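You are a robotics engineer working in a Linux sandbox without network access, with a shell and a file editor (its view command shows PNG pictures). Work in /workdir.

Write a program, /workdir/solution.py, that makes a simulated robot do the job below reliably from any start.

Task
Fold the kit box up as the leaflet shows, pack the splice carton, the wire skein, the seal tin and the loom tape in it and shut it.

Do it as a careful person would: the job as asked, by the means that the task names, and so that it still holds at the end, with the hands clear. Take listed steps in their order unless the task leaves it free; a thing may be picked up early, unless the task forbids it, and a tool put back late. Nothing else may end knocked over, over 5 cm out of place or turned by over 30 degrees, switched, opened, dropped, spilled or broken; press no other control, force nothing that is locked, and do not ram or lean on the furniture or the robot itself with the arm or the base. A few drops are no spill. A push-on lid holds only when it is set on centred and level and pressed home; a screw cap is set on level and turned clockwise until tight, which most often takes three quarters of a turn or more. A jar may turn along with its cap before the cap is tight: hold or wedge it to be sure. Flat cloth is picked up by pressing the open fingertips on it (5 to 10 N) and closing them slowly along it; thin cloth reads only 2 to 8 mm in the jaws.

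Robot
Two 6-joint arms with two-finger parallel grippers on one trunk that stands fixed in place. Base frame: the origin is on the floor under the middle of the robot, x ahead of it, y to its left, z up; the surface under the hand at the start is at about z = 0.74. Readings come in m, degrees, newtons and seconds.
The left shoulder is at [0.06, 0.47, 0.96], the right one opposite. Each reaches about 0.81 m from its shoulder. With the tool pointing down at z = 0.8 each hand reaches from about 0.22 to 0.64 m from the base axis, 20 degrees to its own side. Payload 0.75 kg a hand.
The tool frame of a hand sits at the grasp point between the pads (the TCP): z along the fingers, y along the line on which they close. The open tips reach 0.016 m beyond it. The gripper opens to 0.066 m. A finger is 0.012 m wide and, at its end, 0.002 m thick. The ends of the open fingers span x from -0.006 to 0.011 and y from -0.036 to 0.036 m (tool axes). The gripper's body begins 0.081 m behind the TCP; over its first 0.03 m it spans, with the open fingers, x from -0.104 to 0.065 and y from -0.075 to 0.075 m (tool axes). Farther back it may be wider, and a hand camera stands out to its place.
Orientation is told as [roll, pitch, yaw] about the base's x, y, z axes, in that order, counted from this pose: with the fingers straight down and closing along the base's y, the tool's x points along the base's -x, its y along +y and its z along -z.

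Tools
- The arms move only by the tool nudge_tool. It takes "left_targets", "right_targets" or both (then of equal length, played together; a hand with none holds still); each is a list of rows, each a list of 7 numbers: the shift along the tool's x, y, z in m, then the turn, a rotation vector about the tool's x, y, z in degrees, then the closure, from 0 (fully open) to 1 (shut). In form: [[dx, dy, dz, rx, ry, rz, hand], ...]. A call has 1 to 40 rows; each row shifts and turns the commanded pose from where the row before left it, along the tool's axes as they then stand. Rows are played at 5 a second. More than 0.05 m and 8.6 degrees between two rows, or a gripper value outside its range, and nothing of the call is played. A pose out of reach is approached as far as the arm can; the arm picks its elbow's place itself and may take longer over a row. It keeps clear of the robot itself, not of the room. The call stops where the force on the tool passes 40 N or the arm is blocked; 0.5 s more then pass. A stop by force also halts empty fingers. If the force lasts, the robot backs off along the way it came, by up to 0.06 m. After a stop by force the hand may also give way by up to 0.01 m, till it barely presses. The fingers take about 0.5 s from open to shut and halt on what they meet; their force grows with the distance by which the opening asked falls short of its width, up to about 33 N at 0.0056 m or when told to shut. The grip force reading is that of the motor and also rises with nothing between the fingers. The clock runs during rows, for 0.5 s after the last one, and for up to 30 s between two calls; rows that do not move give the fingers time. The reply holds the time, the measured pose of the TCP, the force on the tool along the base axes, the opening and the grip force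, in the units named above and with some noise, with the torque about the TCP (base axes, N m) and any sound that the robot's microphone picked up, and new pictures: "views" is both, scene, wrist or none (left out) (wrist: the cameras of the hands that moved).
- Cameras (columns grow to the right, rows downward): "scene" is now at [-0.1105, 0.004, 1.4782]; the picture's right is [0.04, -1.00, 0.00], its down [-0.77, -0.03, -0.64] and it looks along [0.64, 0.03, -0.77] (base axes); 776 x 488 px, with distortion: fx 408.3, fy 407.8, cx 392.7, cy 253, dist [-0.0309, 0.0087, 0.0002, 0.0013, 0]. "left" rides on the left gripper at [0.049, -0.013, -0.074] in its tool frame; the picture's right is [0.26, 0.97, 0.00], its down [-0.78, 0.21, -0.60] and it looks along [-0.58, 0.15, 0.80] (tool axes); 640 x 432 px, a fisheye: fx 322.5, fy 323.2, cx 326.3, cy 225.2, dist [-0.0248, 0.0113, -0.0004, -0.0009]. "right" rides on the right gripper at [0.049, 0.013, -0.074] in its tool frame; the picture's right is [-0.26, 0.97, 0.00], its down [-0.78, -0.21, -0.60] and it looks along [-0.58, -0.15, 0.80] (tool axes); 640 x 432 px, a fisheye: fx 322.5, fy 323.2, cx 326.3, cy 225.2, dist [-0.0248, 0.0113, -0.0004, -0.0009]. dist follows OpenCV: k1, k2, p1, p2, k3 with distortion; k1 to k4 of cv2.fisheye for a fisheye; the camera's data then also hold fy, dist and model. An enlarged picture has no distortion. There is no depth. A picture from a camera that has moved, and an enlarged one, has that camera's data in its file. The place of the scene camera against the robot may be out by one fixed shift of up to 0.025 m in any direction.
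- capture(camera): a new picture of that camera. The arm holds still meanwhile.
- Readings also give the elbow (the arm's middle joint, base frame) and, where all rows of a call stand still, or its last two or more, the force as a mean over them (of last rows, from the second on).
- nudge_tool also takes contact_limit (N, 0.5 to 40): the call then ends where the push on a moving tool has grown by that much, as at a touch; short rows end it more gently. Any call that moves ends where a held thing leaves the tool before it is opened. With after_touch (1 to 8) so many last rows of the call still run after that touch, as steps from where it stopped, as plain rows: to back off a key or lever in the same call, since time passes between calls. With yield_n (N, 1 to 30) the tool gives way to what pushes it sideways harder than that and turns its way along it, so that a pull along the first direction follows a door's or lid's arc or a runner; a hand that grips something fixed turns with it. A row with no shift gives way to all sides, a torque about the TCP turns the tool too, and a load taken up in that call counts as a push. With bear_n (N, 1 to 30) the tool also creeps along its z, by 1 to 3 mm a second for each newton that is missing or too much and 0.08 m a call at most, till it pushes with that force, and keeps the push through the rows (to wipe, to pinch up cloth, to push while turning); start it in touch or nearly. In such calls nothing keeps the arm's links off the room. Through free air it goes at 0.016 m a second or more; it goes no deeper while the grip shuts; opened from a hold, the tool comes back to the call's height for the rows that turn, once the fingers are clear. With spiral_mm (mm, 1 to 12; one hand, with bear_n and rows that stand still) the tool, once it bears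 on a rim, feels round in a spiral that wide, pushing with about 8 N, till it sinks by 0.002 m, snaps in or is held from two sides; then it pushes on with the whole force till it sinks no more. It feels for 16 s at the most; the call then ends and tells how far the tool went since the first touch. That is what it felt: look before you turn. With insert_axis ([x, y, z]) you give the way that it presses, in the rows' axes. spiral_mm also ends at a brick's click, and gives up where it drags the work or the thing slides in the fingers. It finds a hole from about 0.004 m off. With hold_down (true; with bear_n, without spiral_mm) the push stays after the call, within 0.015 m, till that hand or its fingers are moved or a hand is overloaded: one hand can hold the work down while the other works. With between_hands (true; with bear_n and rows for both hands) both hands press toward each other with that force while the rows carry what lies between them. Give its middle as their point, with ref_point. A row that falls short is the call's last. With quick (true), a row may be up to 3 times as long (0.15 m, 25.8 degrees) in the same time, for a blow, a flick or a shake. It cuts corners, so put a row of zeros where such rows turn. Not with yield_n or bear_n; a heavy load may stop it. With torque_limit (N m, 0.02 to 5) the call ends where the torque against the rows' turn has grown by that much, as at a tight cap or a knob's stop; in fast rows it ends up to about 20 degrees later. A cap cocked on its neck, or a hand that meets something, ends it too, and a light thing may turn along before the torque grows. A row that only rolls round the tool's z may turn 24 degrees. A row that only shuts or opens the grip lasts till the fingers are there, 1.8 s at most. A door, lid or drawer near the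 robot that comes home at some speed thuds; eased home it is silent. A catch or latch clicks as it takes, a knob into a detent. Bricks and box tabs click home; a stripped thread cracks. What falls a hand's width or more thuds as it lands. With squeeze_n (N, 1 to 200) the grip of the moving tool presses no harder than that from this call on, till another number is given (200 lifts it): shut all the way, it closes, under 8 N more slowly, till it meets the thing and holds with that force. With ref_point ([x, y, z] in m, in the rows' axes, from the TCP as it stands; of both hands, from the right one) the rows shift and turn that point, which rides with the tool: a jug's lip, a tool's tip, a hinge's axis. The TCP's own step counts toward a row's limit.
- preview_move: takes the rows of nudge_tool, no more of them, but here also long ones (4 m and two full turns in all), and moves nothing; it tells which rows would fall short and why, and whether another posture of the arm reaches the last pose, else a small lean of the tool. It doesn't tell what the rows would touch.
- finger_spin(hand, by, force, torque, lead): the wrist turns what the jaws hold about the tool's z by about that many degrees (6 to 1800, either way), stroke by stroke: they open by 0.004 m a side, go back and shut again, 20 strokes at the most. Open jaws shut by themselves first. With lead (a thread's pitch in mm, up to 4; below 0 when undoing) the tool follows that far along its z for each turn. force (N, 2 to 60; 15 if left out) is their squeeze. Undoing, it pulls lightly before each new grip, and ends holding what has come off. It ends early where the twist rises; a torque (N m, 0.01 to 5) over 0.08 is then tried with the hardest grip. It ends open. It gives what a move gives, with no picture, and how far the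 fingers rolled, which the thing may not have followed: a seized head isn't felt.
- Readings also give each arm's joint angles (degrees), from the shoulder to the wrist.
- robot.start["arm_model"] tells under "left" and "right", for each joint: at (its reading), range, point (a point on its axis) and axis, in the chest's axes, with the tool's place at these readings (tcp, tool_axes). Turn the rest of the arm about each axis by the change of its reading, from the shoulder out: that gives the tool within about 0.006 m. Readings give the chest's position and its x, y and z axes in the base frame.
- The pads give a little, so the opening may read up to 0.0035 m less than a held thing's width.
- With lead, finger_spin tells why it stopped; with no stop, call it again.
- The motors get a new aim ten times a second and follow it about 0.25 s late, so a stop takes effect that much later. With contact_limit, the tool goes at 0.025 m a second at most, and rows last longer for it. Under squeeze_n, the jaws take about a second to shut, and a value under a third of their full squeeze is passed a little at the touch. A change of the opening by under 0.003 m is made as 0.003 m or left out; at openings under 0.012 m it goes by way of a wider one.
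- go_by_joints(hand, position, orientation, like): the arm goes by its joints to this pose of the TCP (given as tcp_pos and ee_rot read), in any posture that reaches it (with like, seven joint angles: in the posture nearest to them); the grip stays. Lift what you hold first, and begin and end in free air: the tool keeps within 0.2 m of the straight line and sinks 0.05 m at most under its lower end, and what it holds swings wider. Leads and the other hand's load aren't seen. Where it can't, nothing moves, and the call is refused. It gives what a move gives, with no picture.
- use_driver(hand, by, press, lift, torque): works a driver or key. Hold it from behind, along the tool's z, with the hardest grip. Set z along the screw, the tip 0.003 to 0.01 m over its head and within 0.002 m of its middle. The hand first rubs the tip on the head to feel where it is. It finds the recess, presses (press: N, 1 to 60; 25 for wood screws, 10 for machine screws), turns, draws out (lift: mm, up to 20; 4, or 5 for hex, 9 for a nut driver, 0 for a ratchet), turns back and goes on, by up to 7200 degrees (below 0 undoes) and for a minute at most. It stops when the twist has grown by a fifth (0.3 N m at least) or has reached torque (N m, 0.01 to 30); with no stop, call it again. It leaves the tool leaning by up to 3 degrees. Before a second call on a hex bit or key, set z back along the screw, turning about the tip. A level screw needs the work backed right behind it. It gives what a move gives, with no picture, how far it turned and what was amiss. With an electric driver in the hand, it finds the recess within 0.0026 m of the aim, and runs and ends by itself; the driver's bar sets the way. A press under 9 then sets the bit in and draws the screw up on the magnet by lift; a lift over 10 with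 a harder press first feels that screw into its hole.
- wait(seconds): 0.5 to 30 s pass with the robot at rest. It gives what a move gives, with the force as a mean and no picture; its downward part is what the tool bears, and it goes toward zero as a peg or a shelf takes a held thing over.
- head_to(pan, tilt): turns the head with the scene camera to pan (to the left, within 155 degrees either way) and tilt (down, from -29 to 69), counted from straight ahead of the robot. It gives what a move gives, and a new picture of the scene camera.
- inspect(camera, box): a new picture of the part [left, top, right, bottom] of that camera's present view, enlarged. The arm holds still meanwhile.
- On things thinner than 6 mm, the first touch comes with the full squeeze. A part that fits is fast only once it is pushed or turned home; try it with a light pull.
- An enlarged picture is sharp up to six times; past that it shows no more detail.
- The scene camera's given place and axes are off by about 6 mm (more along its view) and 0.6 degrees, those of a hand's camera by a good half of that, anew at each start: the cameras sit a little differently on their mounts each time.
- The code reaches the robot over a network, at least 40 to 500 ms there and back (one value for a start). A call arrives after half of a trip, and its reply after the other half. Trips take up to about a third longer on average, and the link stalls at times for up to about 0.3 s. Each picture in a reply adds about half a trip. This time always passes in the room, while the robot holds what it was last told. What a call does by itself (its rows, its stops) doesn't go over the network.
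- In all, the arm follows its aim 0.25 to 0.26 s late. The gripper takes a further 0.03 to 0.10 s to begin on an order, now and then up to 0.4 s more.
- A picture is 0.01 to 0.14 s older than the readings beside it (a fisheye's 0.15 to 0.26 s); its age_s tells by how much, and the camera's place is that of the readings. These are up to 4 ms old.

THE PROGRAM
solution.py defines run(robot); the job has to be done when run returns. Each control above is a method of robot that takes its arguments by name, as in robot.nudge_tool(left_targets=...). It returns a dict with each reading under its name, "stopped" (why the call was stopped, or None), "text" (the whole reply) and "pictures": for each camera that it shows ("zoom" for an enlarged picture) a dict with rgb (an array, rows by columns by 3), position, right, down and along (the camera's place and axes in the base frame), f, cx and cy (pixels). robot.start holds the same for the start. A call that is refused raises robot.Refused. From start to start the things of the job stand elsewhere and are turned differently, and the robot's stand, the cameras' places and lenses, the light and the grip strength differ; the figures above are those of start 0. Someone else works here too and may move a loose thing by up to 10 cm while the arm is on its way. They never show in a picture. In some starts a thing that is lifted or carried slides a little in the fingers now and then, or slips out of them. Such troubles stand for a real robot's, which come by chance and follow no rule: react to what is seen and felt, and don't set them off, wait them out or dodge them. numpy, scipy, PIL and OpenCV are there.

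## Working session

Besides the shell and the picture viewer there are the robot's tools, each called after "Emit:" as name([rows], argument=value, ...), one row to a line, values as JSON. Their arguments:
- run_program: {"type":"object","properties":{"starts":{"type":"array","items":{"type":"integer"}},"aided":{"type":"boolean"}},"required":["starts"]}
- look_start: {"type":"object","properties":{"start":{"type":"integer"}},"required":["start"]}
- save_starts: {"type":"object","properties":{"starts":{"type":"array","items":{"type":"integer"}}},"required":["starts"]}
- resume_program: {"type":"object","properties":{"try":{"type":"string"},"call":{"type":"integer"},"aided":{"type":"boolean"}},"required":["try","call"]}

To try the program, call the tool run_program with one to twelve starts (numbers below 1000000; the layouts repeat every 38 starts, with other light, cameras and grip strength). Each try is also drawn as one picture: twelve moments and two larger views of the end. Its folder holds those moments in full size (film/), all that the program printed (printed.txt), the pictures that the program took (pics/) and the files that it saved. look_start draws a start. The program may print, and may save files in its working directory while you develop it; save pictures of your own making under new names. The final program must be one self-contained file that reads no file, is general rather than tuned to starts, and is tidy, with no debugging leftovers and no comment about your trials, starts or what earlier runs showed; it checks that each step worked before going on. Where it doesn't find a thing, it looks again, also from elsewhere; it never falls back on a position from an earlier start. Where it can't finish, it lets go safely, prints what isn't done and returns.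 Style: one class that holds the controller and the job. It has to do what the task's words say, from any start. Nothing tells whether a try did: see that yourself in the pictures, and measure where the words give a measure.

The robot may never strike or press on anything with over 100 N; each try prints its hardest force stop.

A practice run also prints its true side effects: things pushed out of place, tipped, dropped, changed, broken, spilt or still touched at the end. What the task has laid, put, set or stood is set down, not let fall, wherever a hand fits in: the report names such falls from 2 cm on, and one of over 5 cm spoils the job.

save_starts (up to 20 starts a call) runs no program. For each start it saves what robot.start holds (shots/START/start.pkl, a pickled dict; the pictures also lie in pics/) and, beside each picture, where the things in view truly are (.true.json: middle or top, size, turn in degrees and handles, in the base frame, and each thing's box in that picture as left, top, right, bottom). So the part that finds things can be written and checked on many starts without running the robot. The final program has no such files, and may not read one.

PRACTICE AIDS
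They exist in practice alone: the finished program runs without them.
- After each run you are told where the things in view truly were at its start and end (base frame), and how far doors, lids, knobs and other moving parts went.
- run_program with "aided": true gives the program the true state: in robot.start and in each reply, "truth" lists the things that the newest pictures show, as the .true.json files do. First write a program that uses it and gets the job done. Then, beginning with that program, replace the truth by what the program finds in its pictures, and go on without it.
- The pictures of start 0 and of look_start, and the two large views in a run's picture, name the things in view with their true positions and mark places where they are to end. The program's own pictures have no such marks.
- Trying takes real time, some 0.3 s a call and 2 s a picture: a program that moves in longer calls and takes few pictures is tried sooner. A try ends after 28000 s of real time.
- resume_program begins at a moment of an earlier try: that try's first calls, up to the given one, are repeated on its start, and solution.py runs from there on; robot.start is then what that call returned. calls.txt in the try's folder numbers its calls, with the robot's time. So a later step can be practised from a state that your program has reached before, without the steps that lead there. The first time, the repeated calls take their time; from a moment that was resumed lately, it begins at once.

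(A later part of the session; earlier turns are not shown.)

Emit:
run_program(starts=[66,68,69,70,72,73,74,75], aided=true)

```text
start 66: the program ran to its end; ended at 935 s after 415 calls; force stops 0; side effects: none; picture: runs/111_start66/film.png
truly, at the start (base frame, m): kit box middle [0.442, -0.145, 0.741], turned 1.0 degrees; splice carton middle [0.615, -0.229, 0.75], turned -100.0 degrees; kit box inside top [0.442, -0.144, 0.743], turned 1.0 degrees; wire skein middle [0.453, 0.33, 0.749], turned -85.0 degrees; seal tin middle [0.414, -0.513, 0.749], turned 64.0 degrees; loom tape middle [0.559, -0.406, 0.749], turned 152.0 degrees; kit box left back ear middle [0.324, -0.027, 0.741], turned to 0.0 degrees (shut 90.0, open 0.0); kit box left lid wing middle [0.331, 0.092, 0.741], turned to 0.0 degrees (shut 90.0, open 0.0); kit box back wall middle [0.439, -0.025, 0.741], turned to -0.0 degrees (shut 90.0, open 0.0); kit box lid middle [0.437, 0.091, 0.741], turned to 0.0 degrees (shut 90.0, open 0.0); kit box left front ear middle [0.329, -0.27, 0.741], turned to -0.0 degrees (shut 90.0, open 0.0); kit box left side middle [0.326, -0.148, 0.741], turned to 0.0 degrees (shut 90.0, open 0.0); kit box lid flap middle [0.435, 0.202, 0.741], turned to 0.0 degrees (shut 90.0, open 0.0); kit box right lid wing middle [0.543, 0.096, 0.741], turned to 0.0 degrees (shut 90.0, open 0.0); kit box right back ear middle [0.555, -0.023, 0.741], turned to 0.0 degrees (shut 90.0, open 0.0); kit box inner wall middle [0.445, -0.32, 0.741], turned to 0.0 degrees (shut 90.0, open 0.0)
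truly, at the end (base frame, m): kit box middle [0.404, -0.035, 0.741], turned -2.0 degrees; kit box inside top [0.404, -0.034, 0.743], turned -2.0 degrees; wire skein middle [0.361, -0.003, 0.752], turned -91.0 degrees; seal tin middle [0.38, -0.079, 0.752], turned 145.0 degrees; loom tape middle [0.446, -0.072, 0.752], turned -127.0 degrees; kit box wall top middle [0.4, -0.129, 0.79], turned to 88.0 degrees (shut 90.0, open 0.0); kit box front wall middle [0.4, -0.132, 0.766], turned to 89.4 degrees (shut 90.0, open 0.0); kit box inner wall middle [0.401, -0.125, 0.766], turned to 91.1 degrees (shut 90.0, open 0.0); kit box lid flap middle [0.401, -0.121, 0.763], turned to 87.1 degrees (shut 90.0, open 0.0); kit box left front ear middle [0.338, -0.127, 0.766], turned to 89.6 degrees (shut 90.0, open 0.0); kit box back wall middle [0.407, 0.061, 0.766], turned to 89.1 degrees (shut 90.0, open 0.0); kit box left back ear middle [0.342, 0.06, 0.766], turned to 91.1 degrees (shut 90.0, open 0.0); kit box lid middle [0.404, -0.03, 0.786], turned to 93.0 degrees (shut 90.0, open 0.0)
truly, parts that move: kit box left back ear turns from 90 (shut) to 0 (open) degrees: 0 at the start, -30.4 to 162.3 on the way, 91.1 at the end; kit box left lid wing turns from 90 (shut) to 0 (open) degrees: 0 at the start, 0 to 171.9 on the way, 96.9 at the end; kit box back wall turns from 90 (shut) to 0 (open) degrees: -0 at the start, -0 to 90.6 on the way, 89.1 at the end; kit box lid turns from 90 (shut) to 0 (open) degrees: 0 at the start, -2.4 to 93 on the way, 93 at the end; kit box left front ear turns from 90 (shut) to 0 (open) degrees: -0 at the start, -31.3 to 157.6 on the way, 89.6 at the end; kit box left side turns from 90 (shut) to 0 (open) degrees: 0 at the start, 0 to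 147.3 on the way, 89.3 at the end; kit box lid flap turns from 90 (shut) to 0 (open) degrees: 0 at the start, -1.2 to 123.2 on the way, 87.1 at the end; kit box right lid wing turns from 90 (shut) to 0 (open) degrees: 0 at the start, 0 to 172 on the way, 95.8 at the end
The box is folded, packed and shut.

start 68: the program ran to its end; ended at 790 s after 397 calls; force stops 0; side effects: none; picture: runs/111_start68/film.png
truly, at the start (base frame, m): kit box middle [0.327, -0.114, 0.741], turned -6.0 degrees; splice carton middle [0.374, -0.445, 0.75], turned 18.0 degrees; kit box inside top [0.327, -0.112, 0.743], turned -6.0 degrees; wire skein middle [0.288, 0.317, 0.749], turned 159.0 degrees; seal tin middle [0.55, -0.256, 0.749], turned 22.0 degrees; loom tape middle [0.508, -0.523, 0.749], turned 70.0 degrees; kit box back wall middle [0.338, 0.006, 0.741], turned to -0.0 degrees (shut 90.0, open 0.0); kit box left back ear middle [0.223, 0.017, 0.741], turned to 0.0 degrees (shut 90.0, open 0.0); kit box left side middle [0.212, -0.103, 0.741], turned to 0.0 degrees (shut 90.0, open 0.0); kit box right back ear middle [0.453, -0.005, 0.741], turned to 0.0 degrees (shut 90.0, open 0.0); kit box lid middle [0.349, 0.121, 0.741], turned to 0.0 degrees (shut 90.0, open 0.0); kit box left lid wing middle [0.244, 0.135, 0.741], turned to 0.0 degrees (shut 90.0, open 0.0); kit box right side middle [0.442, -0.125, 0.741], turned to 0.0 degrees (shut 90.0, open 0.0); kit box inner wall middle [0.31, -0.288, 0.741], turned to 0.0 degrees (shut 90.0, open 0.0); kit box wall top middle [0.312, -0.261, 0.741], turned to -0.0 degrees (shut 90.0, open 0.0); kit box front wall middle [0.315, -0.234, 0.741], turned to -0.0 degrees (shut 90.0, open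 0.0)
truly, at the end (base frame, m): kit box middle [0.406, -0.027, 0.741], turned 0.0 degrees; kit box inside top [0.406, -0.025, 0.743], turned 0.0 degrees; wire skein middle [0.361, 0.004, 0.752], turned 90.0 degrees; kit box wall top middle [0.406, -0.121, 0.79], turned to 87.4 degrees (shut 90.0, open 0.0); kit box front wall middle [0.406, -0.124, 0.766], turned to 89.4 degrees (shut 90.0, open 0.0); kit box inner wall middle [0.406, -0.117, 0.766], turned to 91.7 degrees (shut 90.0, open 0.0); kit box lid flap middle [0.406, -0.113, 0.764], turned to 86.7 degrees (shut 90.0, open 0.0); kit box left front ear middle [0.343, -0.121, 0.766], turned to 89.6 degrees (shut 90.0, open 0.0); kit box back wall middle [0.406, 0.07, 0.766], turned to 88.6 degrees (shut 90.0, open 0.0); kit box left back ear middle [0.341, 0.066, 0.766], turned to 90.9 degrees (shut 90.0, open 0.0); kit box lid middle [0.406, -0.021, 0.787], turned to 93.2 degrees (shut 90.0, open 0.0)
truly, parts that move: kit box back wall turns from 90 (shut) to 0 (open) degrees: -0 at the start, -0 to 90.6 on the way, 88.6 at the end; kit box left back ear turns from 90 (shut) to 0 (open) degrees: 0 at the start, -20.7 to 163.5 on the way, 90.9 at the end; kit box left side turns from 90 (shut) to 0 (open) degrees: 0 at the start, 0 to 143.5 on the way, 89.1 at the end; kit box right back ear turns from 90 (shut) to 0 (open) degrees: 0 at the start, -27.2 to 154.1 on the way, 90.9 at the end; kit box lid turns from 90 (shut) to 0 (open) degrees: 0 at the start, -2.2 to 93.2 on the way, 93.2 at the end; kit box left lid wing turns from 90 (shut) to 0 (open) degrees: 0 at the start, 0 to 172 on the way, 96.5 at the end; kit box right side turns from 90 (shut) to 0 (open) degrees: 0 at the start, 0 to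 146 on the way, 89.4 at the end; kit box inner wall turns from 90 (shut) to 0 (open) degrees: 0 at the start, 0 to 110.5 on the way, 91.7 at the end
The box is folded, packed and shut.

start 69: the program ran to its end; ended at 957 s after 444 calls; force stops 0; side effects: none; picture: runs/111_start69/film.png
truly, at the start (base frame, m): kit box middle [0.451, -0.024, 0.741], turned -8.0 degrees; splice carton middle [0.64, -0.117, 0.75], turned -78.0 degrees; kit box inside top [0.451, -0.022, 0.743], turned -8.0 degrees; wire skein middle [0.503, 0.432, 0.749], turned -124.0 degrees; seal tin middle [0.451, -0.295, 0.749], turned 120.0 degrees; loom tape middle [0.573, -0.319, 0.749], turned 100.0 degrees; kit box inner wall middle [0.425, -0.197, 0.741], turned to 0.0 degrees (shut 90.0, open 0.0); kit box wall top middle [0.429, -0.17, 0.741], turned to -0.0 degrees (shut 90.0, open 0.0); kit box front wall middle [0.433, -0.143, 0.741], turned to -0.0 degrees (shut 90.0, open 0.0); kit box left front ear middle [0.319, -0.128, 0.741], turned to -0.0 degrees (shut 90.0, open 0.0); kit box left back ear middle [0.354, 0.112, 0.741], turned to 0.0 degrees (shut 90.0, open 0.0); kit box left lid wing middle [0.382, 0.229, 0.741], turned to 0.0 degrees (shut 90.0, open 0.0); kit box left side middle [0.337, -0.007, 0.741], turned to 0.0 degrees (shut 90.0, open 0.0); kit box back wall middle [0.469, 0.096, 0.741], turned to -0.0 degrees (shut 90.0, open 0.0); kit box right front ear middle [0.547, -0.162, 0.741], turned to -0.0 degrees (shut 90.0, open 0.0); kit box lid middle [0.486, 0.21, 0.741], turned to 0.0 degrees (shut 90.0, open 0.0)
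truly, at the end (base frame, m): kit box middle [0.403, -0.03, 0.741], turned 0.0 degrees; kit box inside top [0.403, -0.029, 0.743], turned 0.0 degrees; wire skein middle [0.361, 0.001, 0.752], turned 89.0 degrees; kit box wall top middle [0.403, -0.124, 0.79], turned to 87.3 degrees (shut 90.0, open 0.0); kit box front wall middle [0.402, -0.127, 0.766], turned to 89.4 degrees (shut 90.0, open 0.0); kit box inner wall middle [0.403, -0.12, 0.766], turned to 91.8 degrees (shut 90.0, open 0.0); kit box lid flap middle [0.403, -0.116, 0.764], turned to 86.5 degrees (shut 90.0, open 0.0); kit box left front ear middle [0.34, -0.123, 0.766], turned to 89.6 degrees (shut 90.0, open 0.0); kit box back wall middle [0.404, 0.067, 0.766], turned to 88.3 degrees (shut 90.0, open 0.0); kit box left back ear middle [0.339, 0.063, 0.766], turned to 90.6 degrees (shut 90.0, open 0.0); kit box lid middle [0.403, -0.024, 0.787], turned to 93.4 degrees (shut 90.0, open 0.0)
truly, parts that move: kit box inner wall turns from 90 (shut) to 0 (open) degrees: 0 at the start, 0 to 110.7 on the way, 91.8 at the end; kit box wall top turns from 90 (shut) to 0 (open) degrees: -0 at the start, -0.1 to 92 on the way, 87.3 at the end; kit box front wall turns from 90 (shut) to 0 (open) degrees: -0 at the start, -0 to 92.3 on the way, 89.4 at the end; kit box left front ear turns from 90 (shut) to 0 (open) degrees: -0 at the start, -27.9 to 153.9 on the way, 89.6 at the end; kit box left back ear turns from 90 (shut) to 0 (open) degrees: 0 at the start, -27.7 to 160.3 on the way, 90.6 at the end; kit box left lid wing turns from 90 (shut) to 0 (open) degrees: 0 at the start, 0 to 172 on the way, 96.8 at the end; kit box left side turns from 90 (shut) to 0 (open) degrees: 0 at the start, 0 to 146.1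 on the way, 89.2 at the end; kit box back wall turns from 90 (shut) to 0 (open) degrees: -0 at the start, -0 to 90.6 on the way, 88.3 at the end
The box is folded, packed and shut.

start 70: the program ran to its end; ended at 881 s after 401 calls; force stops 0; side effects: none; picture: runs/111_start70/film.png
truly, at the start (base frame, m): kit box middle [0.39, -0.127, 0.741], turned -1.0 degrees; splice carton middle [0.564, -0.489, 0.75], turned -103.0 degrees; kit box inside top [0.39, -0.126, 0.743], turned -1.0 degrees; wire skein middle [0.47, 0.317, 0.749], turned -15.0 degrees; seal tin middle [0.58, -0.332, 0.749], turned -10.0 degrees; loom tape middle [0.456, -0.4, 0.749], turned 140.0 degrees; kit box back wall middle [0.393, -0.007, 0.741], turned to -0.0 degrees (shut 90.0, open 0.0); kit box left back ear middle [0.277, -0.005, 0.741], turned to 0.0 degrees (shut 90.0, open 0.0); kit box lid middle [0.395, 0.109, 0.741], turned to 0.0 degrees (shut 90.0, open 0.0); kit box left lid wing middle [0.289, 0.114, 0.741], turned to 0.0 degrees (shut 90.0, open 0.0); kit box left side middle [0.275, -0.125, 0.741], turned to 0.0 degrees (shut 90.0, open 0.0); kit box right back ear middle [0.508, -0.01, 0.741], turned to 0.0 degrees (shut 90.0, open 0.0); kit box right lid wing middle [0.501, 0.11, 0.741], turned to 0.0 degrees (shut 90.0, open 0.0); kit box inner wall middle [0.387, -0.302, 0.741], turned to 0.0 degrees (shut 90.0, open 0.0); kit box right side middle [0.506, -0.13, 0.741], turned to 0.0 degrees (shut 90.0, open 0.0); kit box wall top middle [0.387, -0.276, 0.741], turned to -0.0 degrees (shut 90.0, open 0.0)
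truly, at the end (base frame, m): kit box middle [0.4, -0.029, 0.741], turned 0.0 degrees; kit box inside top [0.4, -0.027, 0.743], turned 0.0 degrees; wire skein middle [0.356, 0.0, 0.752], turned -90.0 degrees; kit box wall top middle [0.4, -0.123, 0.79], turned to 87.3 degrees (shut 90.0, open 0.0); kit box front wall middle [0.4, -0.126, 0.766], turned to 89.4 degrees (shut 90.0, open 0.0); kit box inner wall middle [0.4, -0.119, 0.766], turned to 91.8 degrees (shut 90.0, open 0.0); kit box lid flap middle [0.4, -0.115, 0.764], turned to 87.0 degrees (shut 90.0, open 0.0); kit box left front ear middle [0.338, -0.123, 0.766], turned to 89.6 degrees (shut 90.0, open 0.0); kit box back wall middle [0.4, 0.068, 0.766], turned to 88.7 degrees (shut 90.0, open 0.0); kit box left back ear middle [0.335, 0.063, 0.766], turned to 90.9 degrees (shut 90.0, open 0.0); kit box lid middle [0.4, -0.023, 0.787], turned to 93.0 degrees (shut 90.0, open 0.0)
truly, parts that move: kit box back wall turns from 90 (shut) to 0 (open) degrees: -0 at the start, -0 to 90.6 on the way, 88.7 at the end; kit box left back ear turns from 90 (shut) to 0 (open) degrees: 0 at the start, -25.1 to 163.1 on the way, 90.9 at the end; kit box lid turns from 90 (shut) to 0 (open) degrees: 0 at the start, -3 to 93 on the way, 93 at the end; kit box left lid wing turns from 90 (shut) to 0 (open) degrees: 0 at the start, 0 to 172 on the way, 96.9 at the end; kit box left side turns from 90 (shut) to 0 (open) degrees: 0 at the start, 0 to 145.2 on the way, 89.2 at the end; kit box right back ear turns from 90 (shut) to 0 (open) degrees: 0 at the start, -23.6 to 151.4 on the way, 91 at the end; kit box right lid wing turns from 90 (shut) to 0 (open) degrees: 0 at the start, 0 to 172 on the way, 96.6 at the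 end; kit box inner wall turns from 90 (shut) to 0 (open) degrees: 0 at the start, 0 to 111 on the way, 91.8 at the end
The box is folded, packed and shut.

start 72: the program ran to its end; ended at 829 s after 406 calls; force stops 0; side effects: none; picture: runs/111_start72/film.png
truly, at the start (base frame, m): kit box middle [0.371, -0.182, 0.741], turned -15.0 degrees; splice carton middle [0.414, -0.577, 0.75], turned -175.0 degrees; kit box inside top [0.372, -0.18, 0.743], turned -15.0 degrees; wire skein middle [0.405, 0.285, 0.749], turned -22.0 degrees; seal tin middle [0.613, -0.371, 0.749], turned 125.0 degrees; loom tape middle [0.41, -0.466, 0.749], turned -89.0 degrees; kit box left back ear middle [0.291, -0.035, 0.741], turned to 0.0 degrees (shut 90.0, open 0.0); kit box left side middle [0.26, -0.151, 0.741], turned to 0.0 degrees (shut 90.0, open 0.0); kit box back wall middle [0.403, -0.065, 0.741], turned to -0.0 degrees (shut 90.0, open 0.0); kit box left lid wing middle [0.332, 0.077, 0.741], turned to 0.0 degrees (shut 90.0, open 0.0); kit box lid middle [0.433, 0.046, 0.741], turned to 0.0 degrees (shut 90.0, open 0.0); kit box left front ear middle [0.227, -0.269, 0.741], turned to -0.0 degrees (shut 90.0, open 0.0); kit box right back ear middle [0.514, -0.096, 0.741], turned to 0.0 degrees (shut 90.0, open 0.0); kit box inner wall middle [0.325, -0.35, 0.741], turned to 0.0 degrees (shut 90.0, open 0.0); kit box wall top middle [0.332, -0.324, 0.741], turned to -0.0 degrees (shut 90.0, open 0.0); kit box front wall middle [0.339, -0.298, 0.741], turned to -0.0 degrees (shut 90.0, open 0.0)
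truly, at the end (base frame, m): kit box middle [0.401, -0.033, 0.741], turned 0.0 degrees; kit box inside top [0.401, -0.031, 0.743], turned 0.0 degrees; wire skein middle [0.357, 0.001, 0.752], turned -90.0 degrees; kit box wall top middle [0.401, -0.126, 0.79], turned to 87.8 degrees (shut 90.0, open 0.0); kit box front wall middle [0.401, -0.129, 0.766], turned to 89.4 degrees (shut 90.0, open 0.0); kit box inner wall middle [0.401, -0.122, 0.766], turned to 91.4 degrees (shut 90.0, open 0.0); kit box lid flap middle [0.401, -0.118, 0.763], turned to 87.2 degrees (shut 90.0, open 0.0); kit box left front ear middle [0.338, -0.126, 0.766], turned to 89.6 degrees (shut 90.0, open 0.0); kit box back wall middle [0.401, 0.064, 0.766], turned to 89.2 degrees (shut 90.0, open 0.0); kit box left back ear middle [0.336, 0.06, 0.766], turned to 91.7 degrees (shut 90.0, open 0.0); leaflet middle [0.797, -0.247, 0.873], turned -90.0 degrees; kit box lid middle [0.401, -0.027, 0.786], turned to 92.9 degrees (shut 90.0, open 0.0)
truly, parts that move: kit box left back ear turns from 90 (shut) to 0 (open) degrees: 0 at the start, -13.6 to 161.9 on the way, 91.7 at the end; kit box left side turns from 90 (shut) to 0 (open) degrees: 0 at the start, 0 to 141 on the way, 89.2 at the end; kit box back wall turns from 90 (shut) to 0 (open) degrees: -0 at the start, -0 to 90.6 on the way, 89.2 at the end; kit box left lid wing turns from 90 (shut) to 0 (open) degrees: 0 at the start, 0 to 171.8 on the way, 96.1 at the end; kit box lid turns from 90 (shut) to 0 (open) degrees: 0 at the start, -2.7 to 92.9 on the way, 92.9 at the end; kit box left front ear turns from 90 (shut) to 0 (open) degrees: -0 at the start, -15.9 to 155.8 on the way, 89.6 at the end; kit box right back ear turns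 from 90 (shut) to 0 (open) degrees: 0 at the start, -24.5 to 154.6 on the way, 91.7 at the end; kit box inner wall turns from 90 (shut) to 0 (open) degrees: 0 at the start, 0 to 111.2 on the way, 91.4 at the end
The box is folded, packed and shut.

start 73: the program ran to its end; ended at 915 s after 440 calls; force stops 0; side effects: none; picture: runs/111_start73/film.png
truly, at the start (base frame, m): kit box middle [0.44, -0.114, 0.741], turned -4.0 degrees; splice carton middle [0.512, -0.424, 0.75], turned 142.0 degrees; kit box inside top [0.44, -0.112, 0.743], turned -4.0 degrees; wire skein middle [0.313, 0.323, 0.749], turned -143.0 degrees; seal tin middle [0.42, -0.502, 0.749], turned -36.0 degrees; loom tape middle [0.352, -0.402, 0.749], turned 164.0 degrees; kit box left back ear middle [0.334, 0.015, 0.741], turned to 0.0 degrees (shut 90.0, open 0.0); kit box left side middle [0.325, -0.105, 0.741], turned to 0.0 degrees (shut 90.0, open 0.0); kit box left lid wing middle [0.352, 0.133, 0.741], turned to 0.0 degrees (shut 90.0, open 0.0); kit box left front ear middle [0.316, -0.227, 0.741], turned to -0.0 degrees (shut 90.0, open 0.0); kit box back wall middle [0.449, 0.007, 0.741], turned to -0.0 degrees (shut 90.0, open 0.0); kit box inner wall middle [0.427, -0.288, 0.741], turned to 0.0 degrees (shut 90.0, open 0.0); kit box wall top middle [0.429, -0.262, 0.741], turned to -0.0 degrees (shut 90.0, open 0.0); kit box front wall middle [0.431, -0.234, 0.741], turned to -0.0 degrees (shut 90.0, open 0.0); kit box lid middle [0.458, 0.122, 0.741], turned to 0.0 degrees (shut 90.0, open 0.0); kit box right back ear middle [0.564, -0.002, 0.741], turned to 0.0 degrees (shut 90.0, open 0.0)
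truly, at the end (base frame, m): kit box middle [0.407, -0.02, 0.741], turned 1.0 degrees; splice carton middle [0.442, 0.017, 0.753], turned 92.0 degrees; kit box inside top [0.407, -0.019, 0.743], turned 1.0 degrees; wire skein middle [0.362, 0.005, 0.752], turned 92.0 degrees; seal tin middle [0.386, -0.068, 0.752], turned 51.0 degrees; loom tape middle [0.452, -0.059, 0.752], turned -128.0 degrees; kit box wall top middle [0.409, -0.114, 0.79], turned to 86.8 degrees (shut 90.0, open 0.0); kit box front wall middle [0.409, -0.117, 0.766], turned to 89.4 degrees (shut 90.0, open 0.0); kit box inner wall middle [0.409, -0.11, 0.766], turned to 92.3 degrees (shut 90.0, open 0.0); kit box lid flap middle [0.409, -0.106, 0.766], turned to 85.9 degrees (shut 90.0, open 0.0); kit box left front ear middle [0.346, -0.115, 0.766], turned to 89.6 degrees (shut 90.0, open 0.0); leaflet middle [0.717, -0.201, 0.873], turned -88.0 degrees; kit box back wall middle [0.406, 0.077, 0.766], turned to 87.5 degrees (shut 90.0, open 0.0); kit box right back ear middle [0.471, 0.074, 0.766], turned to 89.6 degrees (shut 90.0, open 0.0); kit box left back ear middle [0.341, 0.072, 0.766], turned to 89.5 degrees (shut 90.0, open 0.0)
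truly, parts that move: kit box left back ear turns from 90 (shut) to 0 (open) degrees: 0 at the start, -13.2 to 160.3 on the way, 89.5 at the end; kit box left side turns from 90 (shut) to 0 (open) degrees: 0 at the start, 0 to 140.8 on the way, 89.1 at the end; kit box left lid wing turns from 90 (shut) to 0 (open) degrees: 0 at the start, 0 to 171 on the way, 96.1 at the end; kit box left front ear turns from 90 (shut) to 0 (open) degrees: -0 at the start, -15.6 to 155.7 on the way, 89.6 at the end; kit box back wall turns from 90 (shut) to 0 (open) degrees: -0 at the start, -0 to 90.6 on the way, 87.5 at the end; kit box inner wall turns from 90 (shut) to 0 (open) degrees: 0 at the start, 0 to 111 on the way, 92.3 at the end; kit box wall top turns from 90 (shut) to 0 (open) degrees: -0 at the start, -0.2 to 92.4 on the way, 86.8 at the end; kit box front wall turns from 90 (shut) to 0 (open) degrees: -0 at the start, -0 to 93.6 on the way, 89.4 at the end
The box is folded, packed and shut.

start 74: the program ran to its end; ended at 653 s after 278 calls; force stops 0; side effects: rk box is still touched; picture: runs/111_start74/film.png
truly, at the start (base frame, m): kit box middle [0.382, -0.076, 0.741], turned -6.0 degrees; splice carton middle [0.529, -0.389, 0.75], turned -26.0 degrees; kit box inside top [0.382, -0.074, 0.743], turned -6.0 degrees; wire skein middle [0.522, 0.442, 0.749], turned 47.0 degrees; seal tin middle [0.653, -0.502, 0.749], turned -150.0 degrees; loom tape middle [0.381, -0.337, 0.749], turned 140.0 degrees; kit box inner wall middle [0.364, -0.25, 0.741], turned to 0.0 degrees (shut 90.0, open 0.0); kit box left back ear middle [0.279, 0.056, 0.741], turned to 0.0 degrees (shut 90.0, open 0.0); kit box wall top middle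 [0.367, -0.223, 0.741], turned to -0.0 degrees (shut 90.0, open 0.0); kit box front wall middle [0.37, -0.196, 0.741], turned to -0.0 degrees (shut 90.0, open 0.0); kit box left side middle [0.267, -0.064, 0.741], turned to 0.0 degrees (shut 90.0, open 0.0); kit box back wall middle [0.394, 0.045, 0.741], turned to -0.0 degrees (shut 90.0, open 0.0); kit box left lid wing middle [0.301, 0.173, 0.741], turned to 0.0 degrees (shut 90.0, open 0.0); kit box left front ear middle [0.255, -0.186, 0.741], turned to 0.0 degrees (shut 90.0, open 0.0); kit box right front ear middle [0.485, -0.209, 0.741], turned to -0.0 degrees (shut 90.0, open 0.0); kit box lid middle [0.406, 0.159, 0.741], turned to 0.0 degrees (shut 90.0, open 0.0)
truly, at the end (base frame, m): kit box middle [0.39, -0.047, 0.741], turned 1.0 degrees; splice carton middle [0.528, -0.4, 0.75], turned -35.0 degrees; kit box inside top [0.39, -0.046, 0.743], turned 1.0 degrees; wire skein middle [0.609, 0.447, 0.749], turned 54.0 degrees; seal tin middle [0.653, -0.502, 0.749], turned -150.0 degrees; loom tape middle [0.386, -0.397, 0.749], turned 142.0 degrees; kit box back wall middle [0.388, 0.074, 0.741], turned to 0.0 degrees (shut 90.0, open 0.0); kit box left side middle [0.274, -0.049, 0.742], turned to 0.0 degrees (shut 90.0, open 0.0); kit box right side middle [0.504, -0.046, 0.751], turned to 22.4 degrees (shut 90.0, open 0.0); kit box left back ear middle [0.273, 0.071, 0.742], turned to 0.0 degrees (shut 90.0, open 0.0); kit box right back ear middle [0.502, 0.075, 0.751], turned to 0.0 degrees (shut 90.0, open 0.0); kit box front wall middle [0.392, -0.168, 0.742], turned to 0.0 degrees (shut 90.0, open 0.0); kit box wall top middle [0.392, -0.195, 0.742], turned to -0.1 degrees (shut 90.0, open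 0.0); kit box left front ear middle [0.276, -0.171, 0.742], turned to -0.0 degrees (shut 90.0, open 0.0); kit box right front ear middle [0.497, -0.159, 0.77], turned to 46.2 degrees (shut 90.0, open 0.0); kit box lid middle [0.387, 0.189, 0.741], turned to -0.0 degrees (shut 90.0, open 0.0)
truly, parts that move: kit box inner wall turns from 90 (shut) to 0 (open) degrees: 0 at the start, 0 to 0.2 on the way, 0.1 at the end; kit box left back ear turns from 90 (shut) to 0 (open) degrees: 0 at the start, 0 to 0 on the way, 0 at the end; kit box wall top turns from 90 (shut) to 0 (open) degrees: -0 at the start, -0.2 to -0 on the way, -0.1 at the end; kit box front wall turns from 90 (shut) to 0 (open) degrees: -0 at the start, -0 to -0 on the way, 0 at the end; kit box left side turns from 90 (shut) to 0 (open) degrees: 0 at the start, 0 to 0 on the way, 0 at the end; kit box back wall turns from 90 (shut) to 0 (open) degrees: -0 at the start, -0 to -0 on the way, 0 at the end; kit box left lid wing turns from 90 (shut) to 0 (open) degrees: 0 at the start, 0 to 0 on the way, 0 at the end; kit box left front ear turns from 90 (shut) to 0 (open) degrees: 0 at the start, 0 to 0 on the way, -0 at the end
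Trouble in making room: a move was cut short (stopped in row 4 (right hand): the held thing left the tool; the commanded pose is now the measured one).
Trouble in making room: a move was cut short (stopped in row 4 (right hand): the held thing left the tool; the commanded pose is now the measured one).
Trouble in raising the far side: the far side does not take its fold.
Trouble in raising the far side: the far side does not take its fold.
Trouble in raising the far side: the far side does not take its fold.
gave up at 278

start 75: the program ran to its end; ended at 937 s after 444 calls; force stops 0; side effects: none; picture: runs/111_start75/film.png
truly, at the start (base frame, m): kit box middle [0.395, 0.013, 0.741], turned 18.0 degrees; splice carton middle [0.518, -0.354, 0.75], turned -178.0 degrees; kit box inside top [0.394, 0.015, 0.743], turned 18.0 degrees; wire skein middle [0.38, 0.451, 0.749], turned 125.0 degrees; seal tin middle [0.453, -0.256, 0.749], turned -32.0 degrees; loom tape middle [0.3, -0.228, 0.749], turned 21.0 degrees; kit box back wall middle [0.357, 0.128, 0.741], turned to -0.0 degrees (shut 90.0, open 0.0); kit box left back ear middle [0.248, 0.092, 0.741], turned to 0.0 degrees (shut 90.0, open 0.0); kit box left front ear middle [0.323, -0.139, 0.741], turned to -0.0 degrees (shut 90.0, open 0.0); kit box inner wall middle [0.449, -0.153, 0.741], turned to 0.0 degrees (shut 90.0, open 0.0); kit box wall top middle [0.441, -0.127, 0.741], turned to 0.0 degrees (shut 90.0, open 0.0); kit box front wall middle [0.432, -0.101, 0.741], turned to -0.0 degrees (shut 90.0, open 0.0); kit box left side middle [0.285, -0.022, 0.741], turned to 0.0 degrees (shut 90.0, open 0.0); kit box lid middle [0.321, 0.238, 0.741], turned to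 0.0 degrees (shut 90.0, open 0.0); kit box right back ear middle [0.467, 0.164, 0.741], turned to 0.0 degrees (shut 90.0, open 0.0); kit box left lid wing middle [0.22, 0.208, 0.741], turned to 0.0 degrees (shut 90.0, open 0.0)
truly, at the end (base frame, m): kit box middle [0.408, -0.032, 0.741], turned -1.0 degrees; kit box inside top [0.408, -0.03, 0.743], turned -1.0 degrees; wire skein middle [0.365, 0.001, 0.752], turned 90.0 degrees; kit box wall top middle [0.407, -0.126, 0.79], turned to 88.5 degrees (shut 90.0, open 0.0); kit box front wall middle [0.407, -0.129, 0.766], turned to 89.4 degrees (shut 90.0, open 0.0); kit box inner wall middle [0.407, -0.122, 0.766], turned to 90.6 degrees (shut 90.0, open 0.0); kit box lid flap middle [0.407, -0.117, 0.764], turned to 86.4 degrees (shut 90.0, open 0.0); kit box left front ear middle [0.345, -0.125, 0.766], turned to 89.6 degrees (shut 90.0, open 0.0); kit box back wall middle [0.409, 0.065, 0.766], turned to 88.3 degrees (shut 90.0, open 0.0); kit box left back ear middle [0.344, 0.062, 0.766], turned to 90.4 degrees (shut 90.0, open 0.0); kit box lid middle [0.408, -0.026, 0.787], turned to 93.5 degrees (shut 90.0, open 0.0)
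truly, parts that move: kit box back wall turns from 90 (shut) to 0 (open) degrees: -0 at the start, -0 to 90.6 on the way, 88.3 at the end; kit box left back ear turns from 90 (shut) to 0 (open) degrees: 0 at the start, -19.8 to 162.2 on the way, 90.4 at the end; kit box left front ear turns from 90 (shut) to 0 (open) degrees: -0 at the start, -20.9 to 155.6 on the way, 89.6 at the end; kit box inner wall turns from 90 (shut) to 0 (open) degrees: 0 at the start, 0 to 108 on the way, 90.6 at the end; kit box wall top turns from 90 (shut) to 0 (open) degrees: 0 at the start, -0.1 to 95.4 on the way, 88.5 at the end; kit box front wall turns from 90 (shut) to 0 (open) degrees: -0 at the start, -0 to 93 on the way, 89.4 at the end; kit box left side turns from 90 (shut) to 0 (open) degrees: 0 at the start, 0 to 143.2 on the way, 89.2 at the end; kit box lid turns from 90 (shut) to 0 (open) degrees: 0 at the start, -2.7 to 93.5 on the way, 93.5 at the end
Trouble in making room: a move was cut short (stopped in row 5 (right hand): the held thing left the tool; the commanded pose is now the measured one).
The box is folded, packed and shut.
```

```bash
cd /workdir && python3 dev/sum.py 111 | cut -c1-400; grep -nE "STEP|DO |LOOK|TROUBLE" runs/111_start74/trace.txt | cut -c1-150 | sed -n 1,90p
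```

```text
== 111_start66
  again: {'scoop_ear far front ear': 2, 'lever_side far side far front ear': 2, 'raise_lid': 2} slides 1 maxwrong 0.019
  force: 243:press_:r30 1
  reach:  heard: 236:click, click  unseen: 0
  packed: rton [35 39] kein [-45  30] tape [ 45 -34] tin [-21 -44] | last X=409(+5) Y=-28(+8) YA=-1(+1) bW=90(+0) LI=100(+7) FL=90(+3)
== 111_start68
  again: {'raise_lid': 2} slides 2 maxwrong 0.016
  force: 225:press_:r33 1
  reach:  heard: 218:click, click  unseen: 0
  packed: rton [40 37] kein [-45  30] tape [ 43 -35] tin [-20 -49] | last X=404(-1) Y=-18(+9) YA=0(+0) bW=94(+5) LI=98(+5) FL=35(-52)
== 111_start69
  again: {'scoop_ear near front ear': 2, 'raise_lid': 2} slides 2 maxwrong 0.017
  force: 148:touch_:r29 271:press_:r30 2
  reach:  heard: 264:click, click  unseen: 0
  packed: rton [36 33] kein [-43  31] tape [ 44 -36] tin [-23 -50] | last X=406(+3) Y=-22(+9) YA=0(+1) bW=95(+7) LI=90(-3) FL=50(-36)
== 111_start70
  again: {'raise_lid': 2} slides 2 maxwrong 0.022
  force: 225:press_:r33 1
  reach:  heard: 218:click, click  unseen: 0
  packed: rton [34 38] kein [-42  32] tape [ 43 -36] tin [-21 -51] | last X=403(+3) Y=-20(+10) YA=1(+1) bW=104(+15) LI=86(-6) FL=50(-36)
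== 111_start72
  again: {'scoop_ear near front ear': 2, 'raise_lid': 2} slides 2 maxwrong 0.028
  force: 234:press_:r31 294:bear:l29 2
  reach:  heard: 227:click, click  unseen: 0
  packed: rton [34 38] kein [-45  33] tape [ 44 -36] tin [-24 -47] | last X=406(+5) Y=-24(+8) YA=0(+0) bW=96(+7) LI=92(-0) FL=47(-40)
== 111_start73
  again: {'scoop_ear far front ear': 2, 'scoop_ear near front ear': 2, 'raise_lid': 2, 'bend far wing': 2} slides 3 maxwrong 0.015
  force: 251:press_:r28 1
  reach:  heard: 244:click, click  unseen: 1
  packed: rton [37 35] kein [-45  26] tape [ 46 -40] tin [-21 -42] | last X=404(-4) Y=-20(+1) YA=1(-0) bW=94(+6) LI=94(+1) FL=44(-42)
== 111_start74
  again: {'scoop_ear far front ear': 3, 'lever_side far side far front ear': 18} slides 1 maxwrong 0.008
   22 TROUBLE a move was cut short (stopped in row 4 (right hand): the held thing left the tool; the commanded pose is now the measur
   36 TROUBLE a move was cut short (stopped in row 4 (right hand): the held thing left the tool; the commanded pose is now the measur
   143 TROUBLE the far side does not take its fold
   210 TROUBLE the far side does not take its fold
   277 TROUBLE the far side does not take its fold
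  reach:  heard:  unseen: 0
  packed: rton [ 175 -307] tape [  24 -259] tin [ 308 -395] kein [ 87 526] | last X=396(+6) Y=-48(-1) YA=0(-0) fS=15(-7) ffE=35(-11)
== 111_start75
  again: {'carry seal tin': 3, 'scoop_ear far front ear': 2, 'raise_lid': 2} slides 2 maxwrong 0.015
   52 TROUBLE a move was cut short (stopped in row 5 (right hand): the held thing left the tool; the commanded pose is now the measur
  force: 271:press_:r31 1
  reach:  heard: 264:click, click  unseen: 0
  packed: rton [37 35] kein [-43  32] tape [ 45 -36] tin [-20 -49] | last X=410(+2) Y=-30(+2) YA=-0(+1) bW=89(+1) LI=102(+8) FL=90(+4)
1:0 STEP finding the blank t=0
15:14 STEP making room t=41
17:17 DO carry splice carton
26:22 TROUBLE a move was cut short (stopped in row 4 (right hand): the held thing left the tool; the commanded pose is now the measured one)
31:28 STEP making room t=68
33:31 DO carry splice carton
44:36 TROUBLE a move was cut short (stopped in row 4 (right hand): the held thing left the tool; the commanded pose is now the measured one)
49:42 STEP making room t=92
51:45 DO carry wire skein
65:54 DO carry loom tape
79:63 STEP raising the far side t=132
80:64 LOOK 0.006 X=387(+5) Y=-77(-1) YA=-6(-0) fS=-4(-4) ffE=-0(-0)
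93:75 LOOK 0.006 X=394(+6) Y=-49(-1) YA=-1(-0) fS=-4 ffE=-0(-0)
98:79 LOOK 0.005 X=395(+6) Y=-50(-1) YA=-1(-0) fS=-4(-4) ffE=0(+0)
99:79 DO scoop_ear far front ear
111:90 LOOK 0.005 X=395(+6) Y=-49(-1) YA=-0(-0) fS=-4(-4) ffE=0(+0)
112:90 DO scoop_ear far front ear
122:100 LOOK 0.005 X=396(+6) Y=-48(-1) YA=0(-0) fS=-4(-4) ffE=7(-2)
123:100 DO scoop_ear far front ear
135:111 LOOK 0.005 X=396(+6) Y=-47(-2) YA=0(-0) fS=-4(-4) ffE=31(-2)
136:111 DO lever_side far side far front ear
144:119 LOOK 0.006 X=396(+6) Y=-48(-1) YA=0(-0) fS=16(-8) ffE=20(-13)
145:119 DO lever_side far side far front ear
153:127 LOOK 0.006 X=395(+6) Y=-48(-1) YA=0(-0) fS=15(-7) ffE=31(-11)
154:127 DO lever_side far side far front ear
162:135 LOOK 0.006 X=395(+6) Y=-48(-1) YA=0(-0) fS=15(-7) ffE=35(-10)
163:135 DO lever_side far side far front ear
172:143 LOOK 0.006 X=395(+6) Y=-48(-1) YA=0(-0) fS=16(-7) ffE=34(-11)
173:143 TROUBLE the far side does not take its fold
178:149 STEP raising the far side t=329
179:150 LOOK 0.008 X=395(+5) Y=-48(-2) YA=0(-0) fS=16 ffE=36(-9)
184:154 LOOK 0.006 X=396(+6) Y=-48(-1) YA=0(-0) fS=16(-7) ffE=35(-10)
185:154 DO lever_side far side far front ear
193:162 LOOK 0.006 X=395(+6) Y=-48(-1) YA=0(-0) fS=16(-8) ffE=35(-10)
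194:162 DO lever_side far side far front ear
202:170 LOOK 0.006 X=395(+6) Y=-48(-1) YA=0(-0) fS=16(-7) ffE=36(-10)
203:170 DO lever_side far side far front ear
211:178 LOOK 0.006 X=395(+6) Y=-48(-1) YA=0(-0) fS=16(-7) ffE=36(-10)
212:178 DO lever_side far side far front ear
221:186 LOOK 0.006 X=395(+6) Y=-48(-1) YA=0(-0) fS=16(-7) ffE=38(-8)
222:186 DO lever_side far side far front ear
230:194 LOOK 0.006 X=395(+6) Y=-48(-1) YA=0(-0) fS=16(-7) ffE=36(-9)
231:194 DO lever_side far side far front ear
240:202 LOOK 0.006 X=395(+6) Y=-48(-1) YA=0(-0) fS=16(-7) ffE=38(-8)
241:202 DO lever_side far side far front ear
249:210 LOOK 0.006 X=395(+6) Y=-48(-1) YA=0(-0) fS=16(-7) ffE=37(-9)
250:210 TROUBLE the far side does not take its fold
255:216 STEP raising the far side t=497
256:217 LOOK 0.008 X=396(+6) Y=-48(-1) YA=0(-0) fS=16 ffE=36(-11)
260:221 LOOK 0.006 X=396(+6) Y=-49(-1) YA=0(-0) fS=16(-7) ffE=37(-9)
261:221 DO lever_side far side far front ear
269:229 LOOK 0.006 X=396(+6) Y=-49(-1) YA=0(-0) fS=16(-7) ffE=36(-10)
270:229 DO lever_side far side far front ear
279:237 LOOK 0.006 X=396(+6) Y=-49(-1) YA=0(-0) fS=16(-7) ffE=35(-11)
280:237 DO lever_side far side far front ear
288:245 LOOK 0.006 X=396(+6) Y=-49(-1) YA=0(-0) fS=16(-7) ffE=35(-11)
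289:245 DO lever_side far side far front ear
298:253 LOOK 0.007 X=396(+6) Y=-49(-1) YA=0(-0) fS=15(-7) ffE=34(-12)
299:253 DO lever_side far side far front ear
307:261 LOOK 0.006 X=396(+6) Y=-48(-1) YA=0(-0) fS=15(-8) ffE=34(-12)
308:261 DO lever_side far side far front ear
316:269 LOOK 0.006 X=396(+6) Y=-48(-1) YA=0(-0) fS=16(-7) ffE=34(-12)
317:269 DO lever_side far side far front ear
326:277 LOOK 0.006 X=396(+6) Y=-48(-1) YA=0(-0) fS=15(-7) ffE=35(-11)
327:277 TROUBLE the far side does not take its fold
```

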